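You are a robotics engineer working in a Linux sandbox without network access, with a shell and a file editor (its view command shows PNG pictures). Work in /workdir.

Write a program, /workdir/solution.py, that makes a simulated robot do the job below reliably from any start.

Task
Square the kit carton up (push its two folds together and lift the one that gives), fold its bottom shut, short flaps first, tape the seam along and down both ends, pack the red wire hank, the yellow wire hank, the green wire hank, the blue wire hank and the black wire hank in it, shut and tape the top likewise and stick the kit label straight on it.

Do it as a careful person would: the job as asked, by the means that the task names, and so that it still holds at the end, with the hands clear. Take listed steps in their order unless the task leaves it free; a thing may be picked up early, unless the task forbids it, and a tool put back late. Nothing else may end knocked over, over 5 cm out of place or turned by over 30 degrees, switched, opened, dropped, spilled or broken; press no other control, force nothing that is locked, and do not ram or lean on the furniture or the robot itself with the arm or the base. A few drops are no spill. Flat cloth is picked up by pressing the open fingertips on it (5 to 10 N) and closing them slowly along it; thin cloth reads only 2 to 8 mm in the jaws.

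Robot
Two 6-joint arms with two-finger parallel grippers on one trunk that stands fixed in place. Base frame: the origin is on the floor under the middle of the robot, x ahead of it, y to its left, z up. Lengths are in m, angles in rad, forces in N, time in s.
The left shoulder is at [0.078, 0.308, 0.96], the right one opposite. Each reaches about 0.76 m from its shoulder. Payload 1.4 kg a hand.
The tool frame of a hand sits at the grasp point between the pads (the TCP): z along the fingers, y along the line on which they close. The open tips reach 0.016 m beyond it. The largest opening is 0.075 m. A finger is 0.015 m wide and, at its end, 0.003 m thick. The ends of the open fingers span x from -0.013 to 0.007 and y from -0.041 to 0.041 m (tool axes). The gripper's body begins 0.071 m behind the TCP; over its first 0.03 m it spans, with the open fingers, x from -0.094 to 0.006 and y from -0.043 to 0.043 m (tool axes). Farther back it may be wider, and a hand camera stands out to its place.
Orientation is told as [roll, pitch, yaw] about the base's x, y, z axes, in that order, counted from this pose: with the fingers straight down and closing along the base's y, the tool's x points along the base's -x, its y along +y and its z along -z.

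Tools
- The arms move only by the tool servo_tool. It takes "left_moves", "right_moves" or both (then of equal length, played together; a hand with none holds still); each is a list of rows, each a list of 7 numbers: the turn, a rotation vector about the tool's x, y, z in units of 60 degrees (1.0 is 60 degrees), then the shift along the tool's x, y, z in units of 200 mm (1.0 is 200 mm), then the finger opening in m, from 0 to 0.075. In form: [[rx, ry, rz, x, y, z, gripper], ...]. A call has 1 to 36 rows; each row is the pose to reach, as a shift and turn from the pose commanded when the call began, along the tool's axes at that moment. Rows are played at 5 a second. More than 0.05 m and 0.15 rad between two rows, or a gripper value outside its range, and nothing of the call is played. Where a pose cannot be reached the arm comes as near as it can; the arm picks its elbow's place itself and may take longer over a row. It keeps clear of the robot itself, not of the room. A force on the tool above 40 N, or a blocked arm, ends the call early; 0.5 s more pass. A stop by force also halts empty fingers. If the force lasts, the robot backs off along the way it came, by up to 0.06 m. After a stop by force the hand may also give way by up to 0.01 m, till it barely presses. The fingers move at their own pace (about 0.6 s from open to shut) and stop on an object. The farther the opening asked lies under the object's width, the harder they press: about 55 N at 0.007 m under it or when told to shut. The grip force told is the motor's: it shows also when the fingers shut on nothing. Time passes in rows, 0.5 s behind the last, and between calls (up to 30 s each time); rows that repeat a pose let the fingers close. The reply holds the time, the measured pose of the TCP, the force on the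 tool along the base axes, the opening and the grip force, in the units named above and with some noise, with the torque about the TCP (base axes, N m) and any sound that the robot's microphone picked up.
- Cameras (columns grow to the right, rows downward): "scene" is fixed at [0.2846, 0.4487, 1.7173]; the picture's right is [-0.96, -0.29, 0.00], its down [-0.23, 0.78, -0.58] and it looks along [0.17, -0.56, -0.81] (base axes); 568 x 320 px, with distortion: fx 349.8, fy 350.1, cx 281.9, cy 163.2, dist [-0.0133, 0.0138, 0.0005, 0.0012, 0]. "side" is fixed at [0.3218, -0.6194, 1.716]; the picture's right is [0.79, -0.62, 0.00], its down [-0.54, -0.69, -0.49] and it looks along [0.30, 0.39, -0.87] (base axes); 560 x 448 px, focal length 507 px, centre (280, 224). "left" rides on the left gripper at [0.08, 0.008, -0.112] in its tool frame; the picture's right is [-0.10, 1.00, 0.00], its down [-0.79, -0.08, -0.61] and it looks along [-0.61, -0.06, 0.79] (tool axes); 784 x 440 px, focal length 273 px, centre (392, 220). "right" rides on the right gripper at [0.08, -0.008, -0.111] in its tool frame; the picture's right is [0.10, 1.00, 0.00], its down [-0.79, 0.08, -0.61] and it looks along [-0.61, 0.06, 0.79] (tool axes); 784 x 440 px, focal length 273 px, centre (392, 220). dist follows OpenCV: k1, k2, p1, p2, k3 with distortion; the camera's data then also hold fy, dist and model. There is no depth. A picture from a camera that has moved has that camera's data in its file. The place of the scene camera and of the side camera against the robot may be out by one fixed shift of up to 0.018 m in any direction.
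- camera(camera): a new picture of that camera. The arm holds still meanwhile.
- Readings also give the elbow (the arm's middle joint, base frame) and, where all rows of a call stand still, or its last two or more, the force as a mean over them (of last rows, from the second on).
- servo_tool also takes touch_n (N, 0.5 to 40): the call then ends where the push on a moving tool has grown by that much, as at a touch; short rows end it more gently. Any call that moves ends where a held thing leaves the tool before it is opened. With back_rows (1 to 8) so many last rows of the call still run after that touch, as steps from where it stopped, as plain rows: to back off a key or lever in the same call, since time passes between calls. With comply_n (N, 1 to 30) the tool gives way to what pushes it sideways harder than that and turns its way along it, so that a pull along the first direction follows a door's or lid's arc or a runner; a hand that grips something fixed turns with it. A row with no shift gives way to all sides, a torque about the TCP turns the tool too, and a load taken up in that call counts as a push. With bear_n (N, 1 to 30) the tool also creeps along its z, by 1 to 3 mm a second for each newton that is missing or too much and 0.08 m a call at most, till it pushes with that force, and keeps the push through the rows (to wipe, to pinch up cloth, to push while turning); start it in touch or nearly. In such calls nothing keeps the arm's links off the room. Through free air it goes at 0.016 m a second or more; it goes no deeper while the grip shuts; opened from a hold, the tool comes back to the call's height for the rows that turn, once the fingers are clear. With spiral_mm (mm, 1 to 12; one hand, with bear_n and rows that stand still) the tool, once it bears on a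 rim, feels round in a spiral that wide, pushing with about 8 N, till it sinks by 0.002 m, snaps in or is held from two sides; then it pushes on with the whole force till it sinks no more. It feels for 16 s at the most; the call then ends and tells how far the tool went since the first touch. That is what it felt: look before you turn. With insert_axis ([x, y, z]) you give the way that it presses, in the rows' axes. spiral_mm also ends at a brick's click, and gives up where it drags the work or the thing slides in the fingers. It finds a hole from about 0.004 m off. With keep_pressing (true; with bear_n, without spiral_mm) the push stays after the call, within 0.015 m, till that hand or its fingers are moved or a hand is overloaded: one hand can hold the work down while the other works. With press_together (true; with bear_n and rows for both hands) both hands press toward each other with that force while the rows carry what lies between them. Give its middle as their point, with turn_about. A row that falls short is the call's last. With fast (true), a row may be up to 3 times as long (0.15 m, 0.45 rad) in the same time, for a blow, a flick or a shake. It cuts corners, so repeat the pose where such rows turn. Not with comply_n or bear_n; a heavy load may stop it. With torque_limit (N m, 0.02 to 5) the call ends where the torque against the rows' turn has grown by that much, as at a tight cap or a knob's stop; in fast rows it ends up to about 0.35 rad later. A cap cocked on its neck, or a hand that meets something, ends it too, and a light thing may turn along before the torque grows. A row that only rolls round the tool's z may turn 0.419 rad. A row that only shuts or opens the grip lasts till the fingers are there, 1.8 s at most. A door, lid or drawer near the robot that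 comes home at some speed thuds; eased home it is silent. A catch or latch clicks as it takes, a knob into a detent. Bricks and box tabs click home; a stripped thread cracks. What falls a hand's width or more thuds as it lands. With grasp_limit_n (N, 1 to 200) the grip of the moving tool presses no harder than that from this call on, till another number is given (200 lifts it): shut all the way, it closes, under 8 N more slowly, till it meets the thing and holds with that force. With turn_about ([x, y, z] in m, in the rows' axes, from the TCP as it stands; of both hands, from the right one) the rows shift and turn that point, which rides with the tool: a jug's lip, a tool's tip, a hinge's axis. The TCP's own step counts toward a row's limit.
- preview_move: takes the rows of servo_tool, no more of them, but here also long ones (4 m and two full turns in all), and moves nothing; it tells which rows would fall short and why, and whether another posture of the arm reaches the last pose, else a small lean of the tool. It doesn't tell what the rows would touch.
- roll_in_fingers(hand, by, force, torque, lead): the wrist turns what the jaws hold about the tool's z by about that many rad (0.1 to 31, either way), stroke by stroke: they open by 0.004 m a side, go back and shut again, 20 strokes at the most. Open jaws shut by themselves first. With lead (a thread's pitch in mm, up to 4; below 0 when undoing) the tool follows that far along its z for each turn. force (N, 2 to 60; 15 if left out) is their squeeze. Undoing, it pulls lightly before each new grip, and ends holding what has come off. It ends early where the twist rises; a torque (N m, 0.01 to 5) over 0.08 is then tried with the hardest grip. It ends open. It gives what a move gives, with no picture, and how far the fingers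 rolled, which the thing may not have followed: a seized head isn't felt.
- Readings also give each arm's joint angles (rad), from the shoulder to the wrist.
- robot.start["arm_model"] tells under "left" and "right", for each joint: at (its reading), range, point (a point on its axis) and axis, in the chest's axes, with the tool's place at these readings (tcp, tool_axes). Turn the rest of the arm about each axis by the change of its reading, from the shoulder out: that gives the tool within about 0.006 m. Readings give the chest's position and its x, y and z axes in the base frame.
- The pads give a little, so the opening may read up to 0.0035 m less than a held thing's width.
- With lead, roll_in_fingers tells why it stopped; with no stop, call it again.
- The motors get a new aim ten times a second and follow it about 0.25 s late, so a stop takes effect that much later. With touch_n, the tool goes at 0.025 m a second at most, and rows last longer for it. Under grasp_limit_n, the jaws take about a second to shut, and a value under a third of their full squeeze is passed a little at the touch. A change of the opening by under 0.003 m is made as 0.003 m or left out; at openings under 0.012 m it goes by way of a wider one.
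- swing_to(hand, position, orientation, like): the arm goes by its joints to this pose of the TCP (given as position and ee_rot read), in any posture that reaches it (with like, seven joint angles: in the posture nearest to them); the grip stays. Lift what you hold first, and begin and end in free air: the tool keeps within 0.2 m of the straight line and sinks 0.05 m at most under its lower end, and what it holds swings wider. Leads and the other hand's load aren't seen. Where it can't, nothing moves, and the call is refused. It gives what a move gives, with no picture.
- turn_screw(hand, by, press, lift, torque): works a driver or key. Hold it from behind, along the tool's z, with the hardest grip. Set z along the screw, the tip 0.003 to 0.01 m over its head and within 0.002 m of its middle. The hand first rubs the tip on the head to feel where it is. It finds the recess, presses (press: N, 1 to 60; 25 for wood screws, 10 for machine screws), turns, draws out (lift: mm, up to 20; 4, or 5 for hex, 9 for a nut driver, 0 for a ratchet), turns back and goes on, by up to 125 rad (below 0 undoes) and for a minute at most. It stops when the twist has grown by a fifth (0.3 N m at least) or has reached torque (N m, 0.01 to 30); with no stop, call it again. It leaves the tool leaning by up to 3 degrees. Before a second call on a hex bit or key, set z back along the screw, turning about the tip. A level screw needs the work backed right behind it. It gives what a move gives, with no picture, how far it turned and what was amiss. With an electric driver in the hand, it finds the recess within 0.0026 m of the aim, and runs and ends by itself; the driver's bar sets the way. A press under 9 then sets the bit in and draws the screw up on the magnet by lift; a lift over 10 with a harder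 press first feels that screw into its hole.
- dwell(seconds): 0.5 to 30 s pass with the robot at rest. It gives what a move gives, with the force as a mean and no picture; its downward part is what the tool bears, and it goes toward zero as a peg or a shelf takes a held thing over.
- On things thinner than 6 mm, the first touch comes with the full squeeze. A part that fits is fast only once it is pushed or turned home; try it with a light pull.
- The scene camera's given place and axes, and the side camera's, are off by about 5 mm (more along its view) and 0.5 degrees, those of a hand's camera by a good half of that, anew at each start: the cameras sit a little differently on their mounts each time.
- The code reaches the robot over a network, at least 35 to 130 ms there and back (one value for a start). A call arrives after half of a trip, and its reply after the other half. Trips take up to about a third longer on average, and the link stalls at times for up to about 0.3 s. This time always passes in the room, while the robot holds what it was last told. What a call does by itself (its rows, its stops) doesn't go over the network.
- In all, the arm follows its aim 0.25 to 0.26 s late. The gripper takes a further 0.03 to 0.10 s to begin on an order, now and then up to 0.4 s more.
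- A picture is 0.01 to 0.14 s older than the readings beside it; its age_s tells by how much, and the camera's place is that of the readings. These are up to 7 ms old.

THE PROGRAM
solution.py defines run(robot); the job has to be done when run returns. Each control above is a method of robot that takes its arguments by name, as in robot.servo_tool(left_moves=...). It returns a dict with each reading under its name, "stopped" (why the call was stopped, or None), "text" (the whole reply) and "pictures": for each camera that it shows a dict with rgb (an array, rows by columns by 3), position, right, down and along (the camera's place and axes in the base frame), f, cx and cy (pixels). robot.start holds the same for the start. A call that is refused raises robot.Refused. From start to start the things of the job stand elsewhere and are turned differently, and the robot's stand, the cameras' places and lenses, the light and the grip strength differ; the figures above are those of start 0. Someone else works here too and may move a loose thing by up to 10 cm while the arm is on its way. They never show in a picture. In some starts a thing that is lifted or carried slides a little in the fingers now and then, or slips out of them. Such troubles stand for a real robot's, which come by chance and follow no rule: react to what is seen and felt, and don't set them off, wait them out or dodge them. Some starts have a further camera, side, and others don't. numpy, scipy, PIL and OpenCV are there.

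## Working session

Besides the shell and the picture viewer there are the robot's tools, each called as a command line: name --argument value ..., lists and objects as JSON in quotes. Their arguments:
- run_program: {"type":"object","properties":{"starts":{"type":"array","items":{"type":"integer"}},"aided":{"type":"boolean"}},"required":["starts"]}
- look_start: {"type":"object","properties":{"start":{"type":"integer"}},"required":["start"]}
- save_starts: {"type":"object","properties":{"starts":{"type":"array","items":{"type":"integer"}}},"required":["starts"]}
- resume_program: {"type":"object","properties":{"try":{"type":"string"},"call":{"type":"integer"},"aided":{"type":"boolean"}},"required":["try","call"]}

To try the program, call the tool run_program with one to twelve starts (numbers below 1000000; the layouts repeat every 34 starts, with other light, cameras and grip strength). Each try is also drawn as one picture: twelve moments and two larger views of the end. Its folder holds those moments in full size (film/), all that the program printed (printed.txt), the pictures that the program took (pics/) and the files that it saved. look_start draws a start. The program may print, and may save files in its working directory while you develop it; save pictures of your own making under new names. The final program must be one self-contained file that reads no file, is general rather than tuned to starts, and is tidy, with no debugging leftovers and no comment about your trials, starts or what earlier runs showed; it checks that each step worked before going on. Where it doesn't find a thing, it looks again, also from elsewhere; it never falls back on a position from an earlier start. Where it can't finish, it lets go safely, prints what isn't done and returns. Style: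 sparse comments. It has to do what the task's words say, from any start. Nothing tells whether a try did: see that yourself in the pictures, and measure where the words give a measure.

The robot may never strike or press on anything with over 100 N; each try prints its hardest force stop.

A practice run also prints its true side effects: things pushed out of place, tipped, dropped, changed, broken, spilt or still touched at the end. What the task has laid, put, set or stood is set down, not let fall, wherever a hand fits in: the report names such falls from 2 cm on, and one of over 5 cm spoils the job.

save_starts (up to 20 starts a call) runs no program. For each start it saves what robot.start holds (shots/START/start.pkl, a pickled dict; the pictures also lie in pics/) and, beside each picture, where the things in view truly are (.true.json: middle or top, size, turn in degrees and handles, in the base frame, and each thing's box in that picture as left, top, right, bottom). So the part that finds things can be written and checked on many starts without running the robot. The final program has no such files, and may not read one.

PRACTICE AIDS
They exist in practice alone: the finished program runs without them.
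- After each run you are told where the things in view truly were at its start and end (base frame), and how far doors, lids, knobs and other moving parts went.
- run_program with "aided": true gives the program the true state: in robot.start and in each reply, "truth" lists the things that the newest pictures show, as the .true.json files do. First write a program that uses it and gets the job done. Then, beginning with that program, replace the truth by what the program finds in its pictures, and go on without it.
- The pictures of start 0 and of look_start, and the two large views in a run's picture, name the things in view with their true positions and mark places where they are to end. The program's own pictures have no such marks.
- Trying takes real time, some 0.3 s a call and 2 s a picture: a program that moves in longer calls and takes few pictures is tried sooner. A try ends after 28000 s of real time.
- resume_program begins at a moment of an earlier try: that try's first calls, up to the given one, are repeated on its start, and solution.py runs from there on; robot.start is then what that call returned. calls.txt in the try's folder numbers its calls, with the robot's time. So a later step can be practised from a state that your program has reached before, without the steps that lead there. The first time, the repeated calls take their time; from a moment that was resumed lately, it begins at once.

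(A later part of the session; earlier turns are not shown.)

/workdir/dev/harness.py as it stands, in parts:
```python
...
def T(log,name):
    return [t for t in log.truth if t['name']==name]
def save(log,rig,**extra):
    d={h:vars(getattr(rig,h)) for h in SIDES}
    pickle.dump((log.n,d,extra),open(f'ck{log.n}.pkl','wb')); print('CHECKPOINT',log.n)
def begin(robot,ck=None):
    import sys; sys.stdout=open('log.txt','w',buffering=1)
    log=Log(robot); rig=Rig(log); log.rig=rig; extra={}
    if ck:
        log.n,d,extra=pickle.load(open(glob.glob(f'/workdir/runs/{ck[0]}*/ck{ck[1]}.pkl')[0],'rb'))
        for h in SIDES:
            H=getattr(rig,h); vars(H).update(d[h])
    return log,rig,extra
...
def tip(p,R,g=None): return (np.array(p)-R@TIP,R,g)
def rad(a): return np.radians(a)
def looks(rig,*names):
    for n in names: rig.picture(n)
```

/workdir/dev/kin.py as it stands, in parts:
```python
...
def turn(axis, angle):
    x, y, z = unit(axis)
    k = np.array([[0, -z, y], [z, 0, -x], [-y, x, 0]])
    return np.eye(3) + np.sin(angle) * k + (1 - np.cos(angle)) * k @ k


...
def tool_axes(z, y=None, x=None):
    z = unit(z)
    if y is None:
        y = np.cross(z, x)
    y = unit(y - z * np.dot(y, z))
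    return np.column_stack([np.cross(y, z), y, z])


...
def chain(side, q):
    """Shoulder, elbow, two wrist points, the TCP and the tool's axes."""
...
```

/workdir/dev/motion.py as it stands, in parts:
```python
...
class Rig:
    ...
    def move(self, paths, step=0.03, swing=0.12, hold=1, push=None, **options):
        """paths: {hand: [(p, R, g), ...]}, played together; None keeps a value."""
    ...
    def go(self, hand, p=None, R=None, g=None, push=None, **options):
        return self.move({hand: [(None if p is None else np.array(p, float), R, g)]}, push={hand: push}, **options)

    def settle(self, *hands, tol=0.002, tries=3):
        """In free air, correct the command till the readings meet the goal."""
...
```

View /workdir/out/a.png

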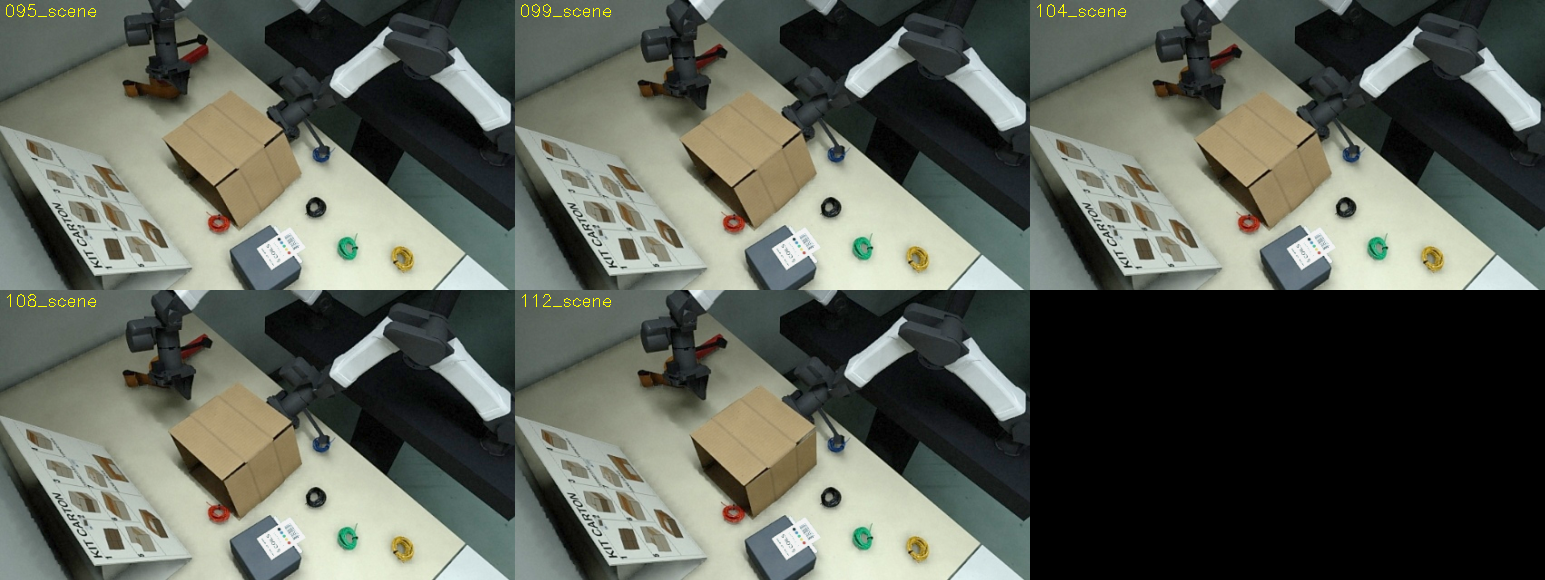

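```bash
cd /workdir; cat >> dev/harness.py <<'E'
def margins(side,poses):
    out=[]
    for p in poses:
        q,m=ik(side,p[0],p[1]); out.append((round(m,2),round(chain(side,q)[0][2][0],2)))
    return ' '.join(f'{a}/{b}' for a,b in out)
def st(log,rig=None):
    t=T(log,'kit carton inside'); print('   inside',t and t[0])
E
cat > solution.py <<'E'
import sys; sys.path.insert(0,'/workdir/dev')
from harness import *
def run(robot):
    log,rig,_=begin(robot,('021',113)); R=rig.right; L=rig.left
    c=vec(0.519,-0.094,0.74); a=rad(-85); u=vec(np.cos(a),np.sin(a),0); v=np.cross(Z,u)
    rig.move({L:[(L.p-0.03*v+0.03*Z,None,None),(L.p-0.05*v-0.1*u+0.15*Z,None,None),(vec(0.33,0.25,0.98),tool_axes(vec(0.3,-0.5,-1),y=Y),None)]})
    R0=tool_axes(v,x=u); p0=c+0.035*u-0.05*v+0.1435*Z
    R1=turn(u,rad(-90))@R0; print(R1[:,2])
    R2=turn(Z,rad(-95))@R1
    path=[(p0-0.1*v,R0,0.04),(p0,R0,0.04),(p0+0.05*Z,R0,0),(p0+0.1*Z-0.05*v,turn(u,rad(-45))@R0,0),(p0+0.09*Z-0.09*v,R1,0),(vec(0.46,-0.19,0.95),R2,0),(vec(0.46,-0.19,0.905),R2,0)]
    print(margins('right',path))
    rig.move({R:[(R.p+0.1*Z-0.05*v,None,0.04),(p0-0.1*v+0.1*u+0.08*Z,turn(Z,0.3)@R0,0.04),path[0]]}); rig.settle(R)
    looks(rig,'right','scene')
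    rig.move({R:path[1:2]},step=0.015); rig.settle(R)
    looks(rig,'right')
    save(log,rig)
    rig.go(R,g=0,hold=3)
    rig.move({R:path[2:5]})
    looks(rig,'scene','right'); st(log)
    rig.move({R:path[5:6]})
    rig.move({R:path[6:]},step=0.01)
    looks(rig,'scene','right'); st(log)
    save(log,rig)
E
```

```text
(no output)
```

resume_program --try "runs/021_start20" --call 113 --aided true

```text
start 20: the program crashed; ended at 194 s after 1 calls; force stops 0; side effects: none; picture: runs/022_start20/film.png
truly, at the start (base frame, m): kit carton middle [0.497, -0.132, 0.742], turned -83.0 degrees; wire hank middle [0.654, -0.028, 0.753], turned -131.0 degrees; kit carton inside top [0.458, -0.137, 0.813], turned -83.0 degrees; wire hank middle [0.385, 0.316, 0.753], turned -86.0 degrees; wire hank middle [0.45, 0.219, 0.753], turned 1.0 degrees; wire hank middle [0.305, -0.012, 0.753], turned -104.0 degrees; wire hank middle [0.444, 0.095, 0.753], turned 32.0 degrees; kit label middle [0.598, 0.134, 0.815], turned -96.0 degrees; kit carton left bottom flap middle [0.416, -0.112, 0.748], turned to 0.0 degrees (shut 90.0, open 0.0); kit carton front bottom flap middle [0.416, -0.142, 0.742], turned to 0.0 degrees (shut 90.0, open 0.0); kit carton back bottom flap middle [0.434, -0.281, 0.751], turned to 0.0 degrees (shut 90.0, open 0.0); kit carton left wall middle [0.493, -0.102, 0.748], turned to 2.0 degrees (shut 90.0, open 0.0); kit carton right bottom flap middle [0.442, -0.31, 0.744], turned to -0.0 degrees (shut 90.0, open 0.0); kit carton back wall middle [0.515, -0.27, 0.751], turned to 178.0 degrees (shut 90.0, open 0.0); kit carton right wall middle [0.518, -0.3, 0.744], turned to 2.0 degrees (shut 90.0, open 0.0); kit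 carton left top flap middle [0.57, -0.092, 0.748], turned to 0.0 degrees (shut 90.0, open 0.0)
truly, at the end (base frame, m): kit carton middle [0.512, -0.095, 0.742], turned -85.0 degrees; wire hank middle [0.657, -0.029, 0.753], turned -129.0 degrees; kit carton inside top [0.473, -0.098, 0.814], turned -85.0 degrees; wire hank middle [0.385, 0.316, 0.753], turned -86.0 degrees; wire hank middle [0.45, 0.219, 0.753], turned 1.0 degrees; wire hank middle [0.305, -0.012, 0.753], turned -104.0 degrees; wire hank middle [0.444, 0.095, 0.753], turned 32.0 degrees; kit label middle [0.598, 0.134, 0.815], turned -96.0 degrees; kit carton right wall middle [0.521, -0.207, 0.813], turned to 81.7 degrees (shut 90.0, open 0.0); kit carton right top flap middle [0.598, -0.2, 0.813], turned to 0.1 degrees (shut 90.0, open 0.0); kit carton right bottom flap middle [0.444, -0.213, 0.813], turned to -0.0 degrees (shut 90.0, open 0.0); kit carton back wall middle [0.514, -0.115, 0.884], turned to 98.3 degrees (shut 90.0, open 0.0); kit carton back top flap middle [0.595, -0.108, 0.885], turned to -1.3 degrees (shut 90.0, open 0.0); kit carton back bottom flap middle [0.433, -0.122, 0.884], turned to 0.0 degrees (shut 90.0, open 0.0); red tape gun middle [0.459, -0.526, 0.769], turned 7.0 degrees; kit carton front top flap middle [0.593, -0.088, 0.742], turned to 0.0 degrees (shut 90.0, open 0.0)
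truly, parts that move: kit carton left bottom flap turns from 90 (shut) to 0 (open) degrees: 0 at the start, 0 to 0 on the way, 0 at the end; kit carton front bottom flap turns from 90 (shut) to 0 (open) degrees: 0 at the start, 0 to 1.6 on the way, -0 at the end; kit carton back bottom flap turns from 90 (shut) to 0 (open) degrees: 0 at the start, 0 to 0 on the way, 0 at the end; kit carton left wall turns from 90 (shut) to 0 (open) degrees: 2 at the start, 2 to 82.2 on the way, 82.2 at the end; kit carton right bottom flap turns from 90 (shut) to 0 (open) degrees: -0 at the start, -0 to -0 on the way, -0 at the end; kit carton back wall turns from 90 (shut) to 0 (open) degrees: 178 at the start, 45 to 178 on the way, 98.3 at the end; kit carton right wall turns from 90 (shut) to 0 (open) degrees: 2 at the start, 2 to 135 on the way, 81.7 at the end; kit carton left top flap turns from 90 (shut) to 0 (open) degrees: 0 at the start, 0 to 0 on the way, 0 at the end
Traceback (most recent call last):
  File "solution.py", line 12, in run
    rig.move({R:[(R.p+0.1*Z-0.05*v,None,0.04),(p0-0.1*v+0.1*u+0.08*Z,turn(Z,0.3)@R0,0.04),path[0]]}); rig.settle(R)
    ~~~~~~~~^^^^^^^^^^^^^^^^^^^^^^^^^^^^^^^^^^^^^^^^^^^^^^^^^^^^^^^^^^^^^^^^^^^^^^^^^^^^^^^^^^^^^^^^
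  File "/workdir/dev/motion.py", line 117, in move
    raise Failed(f'the {h.side} hand cannot reach {poses[h][worst + 1][0].round(3)} {v[worst][0].round(2)}')
motion.Failed: the right hand cannot reach [ 0.376 -0.182  0.916] [ 0.72  0.74  2.96 -2.13  0.51 -1.57]
```

```bash
cd /workdir; cat runs/022*/log.txt | cut -c1-160; python dev/sheet.py 022 3 0.66
```

```text
#114 t194.1  L[0.329 0.25 0.975][-0.46 -0.29 0. ] F[-7. -3. -4.] o0.0 e[-1 0 -5][-1 0 0] {'stops so far': 2}
      C[0.512, -0.095, 0.742] yaw-85.0 tilt0 KTF=-1 RW=82
[ 0.  0. -1.]
-0.52/0.16 -0.19/0.25 -0.01/0.25 0.94/0.26 0.16/0.38 0.02/0.5 0.22/0.5Traceback (most recent call last):
  File "/workdir/dev/sheet.py", line 22, in <module>
    H=max(i.shape[0] for i in ims);W=max(i.shape[1] for i in ims)
ValueError: max() iterable argument is empty
```

View /workdir/out/a.png

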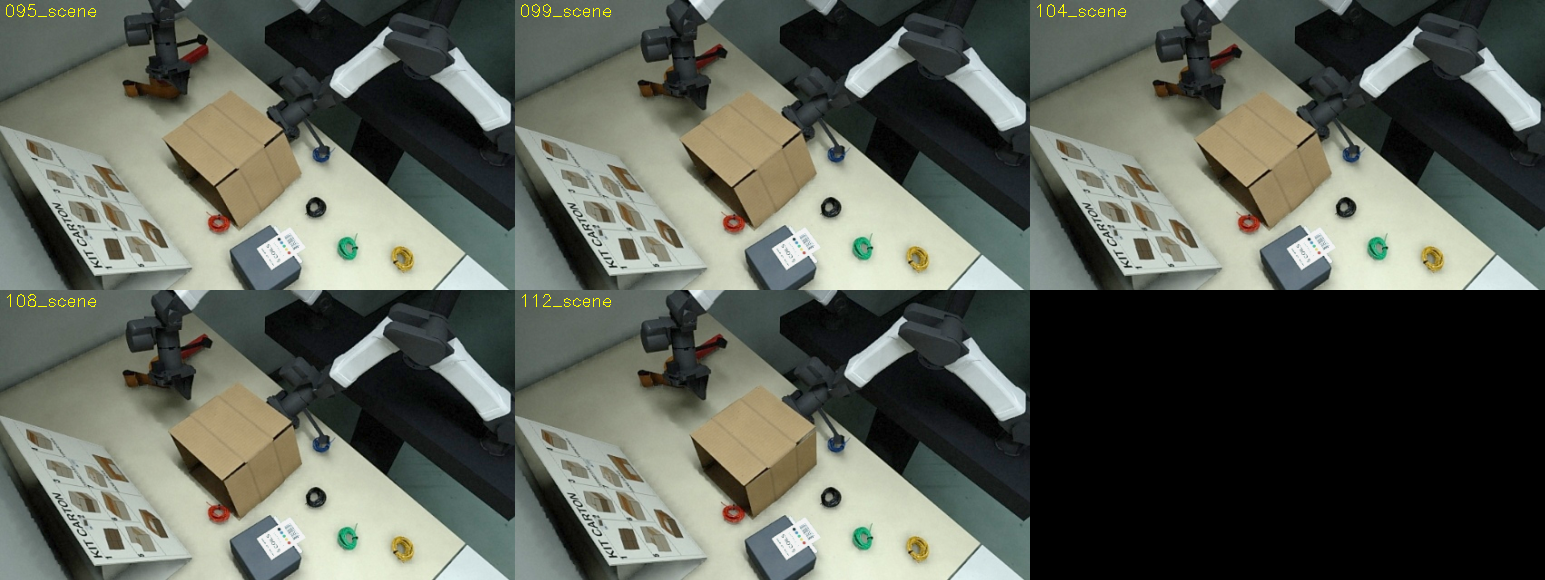

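```bash
cd /workdir; rm -f out/a.png; cat > /tmp/s.py <<'E'
import sys; sys.path.insert(0,'/workdir/dev')
from harness import *
c=vec(0.512,-0.095,0.74); a=rad(-85); u=vec(np.cos(a),np.sin(a),0); v=np.cross(Z,u)
for side,sg in(('left',1),('right',-1)):
  for pitch in (15,25,35):
    for yaw in (0,20,40):
      for sx in (1,-1):
        Rf=tool_axes(v*np.cos(rad(yaw))+sg*u*np.sin(rad(yaw)),x=sx*u)
        R0=turn(u,rad(-pitch))@Rf; p0=c+0.02*u-0.1*v+0.145*Z
        R1=turn(u,rad(-90))@Rf; R2=turn(Z,rad(85 if sg>0 else -95))@R1
        path=[(p0-0.05*R0[:,2],R0),(p0,R0),(p0+0.13*Z,turn(u,rad(-60))@Rf),(p0+0.12*Z-0.03*v,R1),(vec(0.46,-0.12+sg*0.07,0.99),R2),(vec(0.46,-0.12+sg*0.07,0.955),R2)]
        if min(ik(side,*p)[1] for p in path)>-0.1: print(side,pitch,yaw,sx,margins(side,path))
E
python /tmp/s.py
```

```text
left 15 40 -1 0.46/0.19 0.53/0.22 0.59/0.3 0.21/0.35 0.21/0.36 0.34/0.36
left 25 40 -1 0.76/0.2 0.79/0.23 0.59/0.3 0.21/0.35 0.21/0.36 0.34/0.36
left 35 40 -1 0.93/0.21 1.04/0.25 0.59/0.3 0.21/0.35 0.21/0.36 0.34/0.36
right 15 20 1 0.06/0.15 0.11/0.19 0.82/0.29 0.18/0.38 0.43/0.42 0.57/0.42
right 15 40 1 -0.08/0.17 -0.01/0.2 0.74/0.3 0.31/0.38 0.95/0.34 1.09/0.34
right 25 20 1 0.16/0.17 0.32/0.21 0.82/0.29 0.18/0.38 0.43/0.42 0.57/0.42
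right 25 40 1 0.11/0.18 0.26/0.22 0.74/0.3 0.31/0.38 0.95/0.34 1.09/0.34
right 35 20 1 0.32/0.19 0.43/0.22 0.82/0.29 0.18/0.38 0.43/0.42 0.57/0.42
right 35 40 1 0.26/0.2 0.36/0.23 0.74/0.3 0.31/0.38 0.95/0.34 1.09/0.34
```

```bash
cd /workdir; cat > solution.py <<'E'
import sys; sys.path.insert(0,'/workdir/dev')
from harness import *
def run(robot):
    log,rig,_=begin(robot,('021',113)); R=rig.right; L=rig.left
    c=vec(0.512,-0.095,0.74); a=rad(-85); u=vec(np.cos(a),np.sin(a),0); v=np.cross(Z,u)
    rig.move({L:[(L.p-0.03*v+0.03*Z,None,None),(L.p-0.05*v-0.1*u+0.15*Z,None,None),(vec(0.33,0.25,0.98),tool_axes(vec(0.3,-0.5,-1),y=Y),None)]})
    Rf=tool_axes(v*np.cos(rad(25))-u*np.sin(rad(25)),x=u)
    R0=turn(u,rad(-30))@Rf; p0=c+0.02*u-0.1*v+0.147*Z
    R1=turn(u,rad(-90))@Rf; R2=turn(Z,rad(-95))@R1
    path=[(p0-0.04*R0[:,2]-0.008*Z,R0,0.05),(p0,R0,0.05),(p0+0.13*Z,turn(u,rad(-60))@Rf,0),(p0+0.12*Z-0.0*v,R1,0),(vec(0.46,-0.19,1.0),R2,0),(vec(0.46,-0.19,0.955),R2,0)]
    print(margins('right',path))
    rig.move({R:[(R.p+0.1*Z-0.05*v,None,0.05),(p0-0.04*v+0.05*u+0.08*Z,turn(u,-0.3)@R0,0.05),path[0]]}); rig.settle(R)
    looks(rig,'right','scene')
    rig.move({R:path[1:2]},step=0.015); rig.settle(R)
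    looks(rig,'right')
    save(log,rig)
    rig.go(R,g=0,hold=3)
    rig.move({R:path[2:4]})
    looks(rig,'scene','right'); st(log)
    rig.move({R:path[4:5]})
    rig.move({R:path[5:]},step=0.01)
    looks(rig,'scene','right'); st(log)
    save(log,rig)
E
```

```text
(no output)
```

resume_program --try "runs/021_start20" --call 113 --aided true

```text
start 20: the program ran to its end; ended at 217 s after 19 calls; force stops 0; side effects: kit carton back bottom is still touched; picture: runs/023_start20/film.png
truly, at the start (base frame, m): kit carton middle [0.497, -0.132, 0.742], turned -83.0 degrees; wire hank middle [0.654, -0.028, 0.753], turned -131.0 degrees; kit carton inside top [0.458, -0.137, 0.813], turned -83.0 degrees; wire hank middle [0.385, 0.316, 0.753], turned -86.0 degrees; wire hank middle [0.45, 0.219, 0.753], turned 1.0 degrees; wire hank middle [0.305, -0.012, 0.753], turned -104.0 degrees; wire hank middle [0.444, 0.095, 0.753], turned 32.0 degrees; kit label middle [0.598, 0.134, 0.815], turned -96.0 degrees; kit carton left bottom flap middle [0.416, -0.112, 0.748], turned to 0.0 degrees (shut 90.0, open 0.0); kit carton front bottom flap middle [0.416, -0.142, 0.742], turned to 0.0 degrees (shut 90.0, open 0.0); kit carton back bottom flap middle [0.434, -0.281, 0.751], turned to 0.0 degrees (shut 90.0, open 0.0); kit carton left wall middle [0.493, -0.102, 0.748], turned to 2.0 degrees (shut 90.0, open 0.0); kit carton right bottom flap middle [0.442, -0.31, 0.744], turned to -0.0 degrees (shut 90.0, open 0.0); kit carton back wall middle [0.515, -0.27, 0.751], turned to 178.0 degrees (shut 90.0, open 0.0); kit carton right wall middle [0.518, -0.3, 0.744], turned to 2.0 degrees (shut 90.0, open 0.0); kit carton left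 top flap middle [0.57, -0.092, 0.748], turned to 0.0 degrees (shut 90.0, open 0.0)
truly, at the end (base frame, m): kit carton middle [0.481, -0.047, 0.861], turned 180.0 degrees; wire hank middle [0.666, -0.028, 0.753], turned -138.0 degrees; kit carton inside top [0.483, -0.119, 0.9], turned 180.0 degrees; wire hank middle [0.385, 0.316, 0.753], turned -86.0 degrees; wire hank middle [0.45, 0.219, 0.753], turned 1.0 degrees; wire hank middle [0.259, -0.021, 0.753], turned -88.0 degrees; wire hank middle [0.444, 0.095, 0.753], turned 32.0 degrees; kit label middle [0.598, 0.134, 0.815], turned -96.0 degrees; kit carton back bottom flap middle [0.473, -0.191, 0.942], turned to -0.7 degrees (shut 90.0, open 0.0); kit carton back wall middle [0.469, -0.19, 0.861], turned to 94.9 degrees (shut 90.0, open 0.0); kit carton right bottom flap middle [0.377, -0.118, 0.943], turned to -0.0 degrees (shut 90.0, open 0.0); kit carton left bottom flap middle [0.581, -0.119, 0.933], turned to 0.0 degrees (shut 90.0, open 0.0); kit carton front bottom flap middle [0.485, -0.048, 0.942], turned to 0.8 degrees (shut 90.0, open 0.0); kit carton right wall middle [0.374, -0.118, 0.866], turned to 85.1 degrees (shut 90.0, open 0.0); kit carton left wall middle [0.577, -0.119, 0.856], turned to 85.1 degrees (shut 90.0, open 0.0); kit carton back top flap middle [0.466, -0.19, 0.78], turned to -0.5 degrees (shut 90.0, open 0.0)
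truly, parts that move: kit carton left bottom flap turns from 90 (shut) to 0 (open) degrees: 0 at the start, 0 to 0 on the way, 0 at the end; kit carton front bottom flap turns from 90 (shut) to 0 (open) degrees: 0 at the start, 0 to 0.8 on the way, 0.8 at the end; kit carton back bottom flap turns from 90 (shut) to 0 (open) degrees: 0 at the start, -22.1 to 0 on the way, -0.7 at the end; kit carton left wall turns from 90 (shut) to 0 (open) degrees: 2 at the start, 2 to 85.1 on the way, 85.1 at the end; kit carton right bottom flap turns from 90 (shut) to 0 (open) degrees: -0 at the start, -0 to -0 on the way, -0 at the end; kit carton back wall turns from 90 (shut) to 0 (open) degrees: 178 at the start, 94.9 to 178 on the way, 94.9 at the end; kit carton right wall turns from 90 (shut) to 0 (open) degrees: 2 at the start, 2 to 85.1 on the way, 85.1 at the end; kit carton left top flap turns from 90 (shut) to 0 (open) degrees: 0 at the start, 0 to 0 on the way, 0 at the end
```

```bash
cd /workdir; cat runs/023*/log.txt | cut -c1-160; python dev/sheet.py 023 3 0.66
```

```text
#114 t193.9  L[0.33 0.251 0.975][-0.46 -0.29 0.01] F[-7. -2. -3.] o0.0 e[0 1 -5][0 0 0] {'stops so far': 2}
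      C[0.512, -0.095, 0.742] yaw-85.0 tilt0 KTF=-1 RW=81
0.22/0.19 0.34/0.21 0.83/0.29 0.15/0.41 0.52/0.4 0.7/0.4
#115 t199.2  R[0.378 -0.14 0.894][-1.05 -0.24 2.04] F[0. -1. 4.] o0.0499 e[-7 3 -3][0 2 1] {'stops so far': 2}
      C[0.516, -0.094, 0.742] yaw-85.0 tilt0 KTF=-1 LW=81 RW=81
#116 t200.2  R[0.385 -0.141 0.902][-1.1 -0.21 2.04] F[-0. -1. 6.] o0.0499 e[1 2 4][0 -1 0] {'stops so far': 2}
#117 t201.2  R[0.385 -0.142 0.898][-1.1 -0.21 2.05] F[-1. 1. 6.] o0.0499 e[0 1 1][0 -1 0] {'stops so far': 2}
#118 cam right (1.6s)
#119 cam scene (1.4s)
#120 t203.0  R[0.413 -0.123 0.886][-1.09 -0.21 2.05] F[-5. -4. 6.] o0.0499 e[-2 1 -1][0 0 0] {'stops so far': 2}
#121 t204.0  R[0.416 -0.123 0.89 ][-1.11 -0.21 2.04] F[-0. -0. -8.] o0.0499 e[2 0 3][0 -1 0] {'stops so far': 2}
#122 t205.1  R[0.415 -0.121 0.889][-1.1 -0.21 2.05] F[1. -2. -7.] o0.0499 e[1 2 2][0 -1 0] {'stops so far': 2}
#123 t206.1  R[0.415 -0.124 0.887][-1.09 -0.21 2.04] F[-0. 1. -8.] o0.0499 e[1 0 0][0 0 0] {'stops so far': 2}
#124 cam right (1.3s)
CHECKPOINT 124
#125 t208.1  R[0.428 -0.119 0.918][-1.19 -0.2 2.06] F[-1. 0. -2.] o0.0028 e[14 5 31][2 -5 0] {'stops so far': 2}
      C[0.521, -0.081, 0.746] yaw-89.0 tilt3 FBF=1 KBF=-22 KTF=-1 LW=75 RW=75
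#126 t211.1  R[0.423 -0.123 0.996][0.01 -0.44 1.67] F[-12. -3. -7.] o0.0025 e[9 0 -11][0 0 1] {'stops so far': 2}
      C[0.287, -0.106, 0.869] yaw-85.0 tilt82 FBF=1 KBF=-9 KTF=-1 LW=74 RW=74
#127 cam scene (1.4s)
#128 cam right (1.8s)
   inside {'name': 'kit carton inside', 'top': [0.351, -0.096, 0.919], 'size': [0.188, 0.128], 'yaw': -85.0}
#129 t215.2  R[0.465 -0.189 0.99 ][0. -0.41 0.03] F[-12. -3. -6.] o0.0025 e[5 1 -10][0 2 2] {'stops so far': 2}
      C[0.481, -0.054, 0.867] yaw-179.0 tilt84 FBF=1 KBF=-6 KTF=-1 LW=76 RW=76
#130 t217.0  R[0.473 -0.191 0.966][0.01 -0.48 0. ] F[3. 1. 10.] o0.0025 e[13 -1 11][1 -3 0] {'stops so far': 2}
      C[0.481, -0.047, 0.861] yaw180.0 tilt90 FBF=1 KBF=-1 KTF=-0 LW=85 RW=85
#131 cam scene (1.2s)
#132 cam right (1.2s)
   inside {'name': 'kit carton inside', 'top': [0.483, -0.119, 0.9], 'size': [0.188, 0.128], 'yaw': 180.0}
CHECKPOINT 132
/workdir/runs/023_start20 9
```

View /workdir/out/a.png

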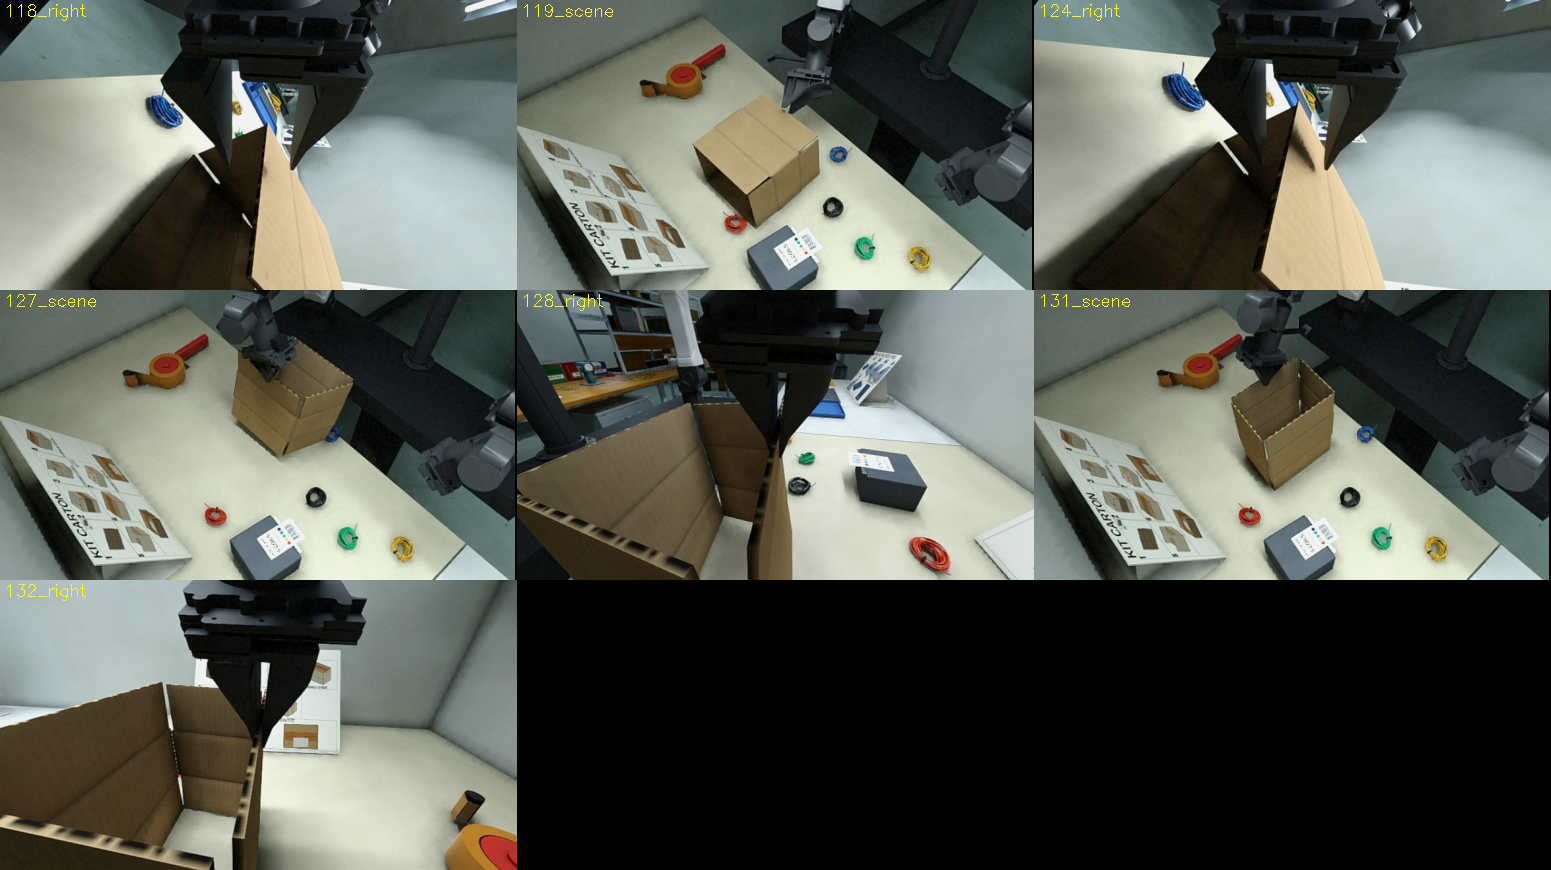

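```bash
cd /workdir; cat > solution.py <<'E'
import sys; sys.path.insert(0,'/workdir/dev')
from harness import *
def run(robot):
    log,rig,_=begin(robot,('023',132)); R=rig.right; L=rig.left
    rig.move({R:[(R.pos,None,0.03)]},hold=2)
    looks(rig,'scene'); st(log)
    t=T(log,'kit carton inside')[0]; c=vec(*t['top'][:2],0.8975); s=vec(1,0,0); w=Y
    lean=rad(15); Rr=turn(X,lean)@tool_axes(vec(0.3,0,-1),y=Y)
    pr=c-0.072*w+0.004*Z+turn(X,lean)@(0.052*Z)
    rig.move({R:[(pr-0.01*Z*0+0.007*w,Rr,0.04)]}); rig.go(R,g=0,hold=2); rig.go(R,pr)
    looks(rig,'scene'); st(log)
    save(log,rig)
    for e,pitch in((-1,0.0),(1,0.4)):
        Rl=turn(X,rad(-18))@tool_axes(vec(pitch,0,-1),y=Y)
        H=c+e*0.1*s+0.015*w
        arc=lambda a,r=0.048: H+r*(Z*np.cos(rad(a))-e*s*np.sin(rad(a)))+0.008*(e*s*np.cos(rad(a))+Z*np.sin(rad(a)))
        rig.move({L:[tip(arc(-20)+0.07*Z,Rl,0),tip(arc(-20),Rl)]}); rig.settle(L)
        looks(rig,'left')
        for top in (90,120,150):
            rig.move({L:[tip(arc(a),Rl) for a in np.arange(-20 if top==90 else top-50,top+1,10)]},step=0.015)
            rig.move({L:[tip(arc(a),Rl) for a in np.arange(top,top-71,-10)]},step=0.015)
        rig.go(L,L.p+0.09*Z)
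        looks(rig,'left','scene')
    save(log,rig)
E
```

```text
(no output)
```

resume_program --try "runs/023_start20" --call 132 --aided true

```text
start 20: the program crashed; ended at 223 s after 6 calls; force stops 0; side effects: kit carton back bottom is still touched; picture: runs/024_start20/film.png
truly, at the start (base frame, m): kit carton middle [0.497, -0.132, 0.742], turned -83.0 degrees; wire hank middle [0.654, -0.028, 0.753], turned -131.0 degrees; kit carton inside top [0.458, -0.137, 0.813], turned -83.0 degrees; wire hank middle [0.385, 0.316, 0.753], turned -86.0 degrees; wire hank middle [0.45, 0.219, 0.753], turned 1.0 degrees; wire hank middle [0.305, -0.012, 0.753], turned -104.0 degrees; wire hank middle [0.444, 0.095, 0.753], turned 32.0 degrees; kit label middle [0.598, 0.134, 0.815], turned -96.0 degrees; kit carton left bottom flap middle [0.416, -0.112, 0.748], turned to 0.0 degrees (shut 90.0, open 0.0); kit carton front bottom flap middle [0.416, -0.142, 0.742], turned to 0.0 degrees (shut 90.0, open 0.0); kit carton back bottom flap middle [0.434, -0.281, 0.751], turned to 0.0 degrees (shut 90.0, open 0.0); kit carton left wall middle [0.493, -0.102, 0.748], turned to 2.0 degrees (shut 90.0, open 0.0); kit carton right bottom flap middle [0.442, -0.31, 0.744], turned to -0.0 degrees (shut 90.0, open 0.0); kit carton back wall middle [0.515, -0.27, 0.751], turned to 178.0 degrees (shut 90.0, open 0.0); kit carton right wall middle [0.518, -0.3, 0.744], turned to 2.0 degrees (shut 90.0, open 0.0); kit carton left top flap middle [0.57, -0.092, 0.748], turned to 0.0 degrees (shut 90.0, open 0.0)
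truly, at the end (base frame, m): kit carton middle [0.488, -0.049, 0.869], turned 179.0 degrees; wire hank middle [0.666, -0.028, 0.753], turned -138.0 degrees; kit carton inside top [0.487, -0.123, 0.902], turned 179.0 degrees; wire hank middle [0.385, 0.316, 0.753], turned -86.0 degrees; wire hank middle [0.45, 0.219, 0.753], turned 1.0 degrees; wire hank middle [0.259, -0.021, 0.753], turned -88.0 degrees; wire hank middle [0.444, 0.095, 0.753], turned 32.0 degrees; kit label middle [0.598, 0.134, 0.815], turned -96.0 degrees; kit carton back bottom flap middle [0.47, -0.204, 0.936], turned to -9.9 degrees (shut 90.0, open 0.0); kit carton back wall middle [0.47, -0.191, 0.856], turned to 96.8 degrees (shut 90.0, open 0.0); kit carton left bottom flap middle [0.581, -0.128, 0.939], turned to 0.0 degrees (shut 90.0, open 0.0); kit carton right bottom flap middle [0.377, -0.125, 0.94], turned to -0.0 degrees (shut 90.0, open 0.0); kit carton front bottom flap middle [0.488, -0.056, 0.95], turned to 0.8 degrees (shut 90.0, open 0.0); kit carton left wall middle [0.581, -0.121, 0.862], turned to 83.2 degrees (shut 90.0, open 0.0); kit carton right wall middle [0.377, -0.118, 0.863], turned to 83.2 degrees (shut 90.0, open 0.0); kit carton back top flap middle [0.47, -0.184, 0.775], turned to -0.5 degrees (shut 90.0, open 0.0)
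truly, parts that move: kit carton left bottom flap turns from 90 (shut) to 0 (open) degrees: 0 at the start, 0 to 0 on the way, 0 at the end; kit carton front bottom flap turns from 90 (shut) to 0 (open) degrees: 0 at the start, 0 to 0.8 on the way, 0.8 at the end; kit carton back bottom flap turns from 90 (shut) to 0 (open) degrees: 0 at the start, -22.1 to 0 on the way, -9.9 at the end; kit carton left wall turns from 90 (shut) to 0 (open) degrees: 2 at the start, 2 to 85.1 on the way, 83.2 at the end; kit carton right bottom flap turns from 90 (shut) to 0 (open) degrees: -0 at the start, -0 to -0 on the way, -0 at the end; kit carton back wall turns from 90 (shut) to 0 (open) degrees: 178 at the start, 94.9 to 178 on the way, 96.8 at the end; kit carton right wall turns from 90 (shut) to 0 (open) degrees: 2 at the start, 2 to 85.1 on the way, 83.2 at the end; kit carton left top flap turns from 90 (shut) to 0 (open) degrees: 0 at the start, 0 to 0 on the way, 0 at the end
Traceback (most recent call last):
  File "solution.py", line 17, in run
    rig.move({L:[tip(arc(-20)+0.07*Z,Rl,0),tip(arc(-20),Rl)]}); rig.settle(L)
    ~~~~~~~~^^^^^^^^^^^^^^^^^^^^^^^^^^^^^^^^^^^^^^^^^^^^^^^^^^
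  File "/workdir/dev/motion.py", line 117, in move
    raise Failed(f'the {h.side} hand cannot reach {poses[h][worst + 1][0].round(3)} {v[worst][0].round(2)}')
motion.Failed: the left hand cannot reach [ 0.353 -0.098  1.025] [-0.8   0.99  0.24  1.69  0.22 -0.82]
```

```bash
cd /workdir; cat runs/024*/log.txt | cut -c1-190; python dev/sheet.py 024 3 0.66
```

```text
#133 t218.5  R[0.477 -0.193 0.954][-0.01 -0.42 0.02] F[-11. -2. -4.] o0.0295 e[4 -2 -12][-1 1 1] {'stops so far': 2}
      C[0.479, -0.046, 0.856] yaw-179.0 tilt90 FBF=1 KBF=-6 KTF=-0 LW=85 RW=85
#134 cam scene (1.1s)
   inside {'name': 'kit carton inside', 'top': [0.48, -0.118, 0.896], 'size': [0.188, 0.128], 'yaw': -179.0}
#135 t220.1  R[0.483 -0.2 0.94 ][0.27 -0.27 -0.07] F[-14. -2. -4.] o0.0397 e[3 -3 -12][0 1 1] {'stops so far': 2}
#136 t221.5  R[0.483 -0.198 0.941][0.28 -0.26 -0.06] F[-13. -1. -1.] o0.0025 e[3 -2 -11][0 1 1] {'stops so far': 2}
      C[0.486, -0.042, 0.869] yaw179.0 tilt95 FBF=1 KBF=-10 KTF=-0 LW=83 RW=83
#137 t222.6  R[0.484 -0.205 0.941][0.27 -0.27 -0.06] F[-1. 2. 1.] o0.0025 e[4 -1 -11][0 1 1] {'stops so far': 2}
      C[0.488, -0.049, 0.869] yaw179.0 tilt95 FBF=1 KBF=-10 KTF=-0 LW=83 RW=83
#138 cam scene (1.2s)
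   inside {'name': 'kit carton inside', 'top': [0.487, -0.123, 0.902], 'size': [0.188, 0.128], 'yaw': 179.0}
CHECKPOINT 138
/workdir/runs/024_start20 3
```

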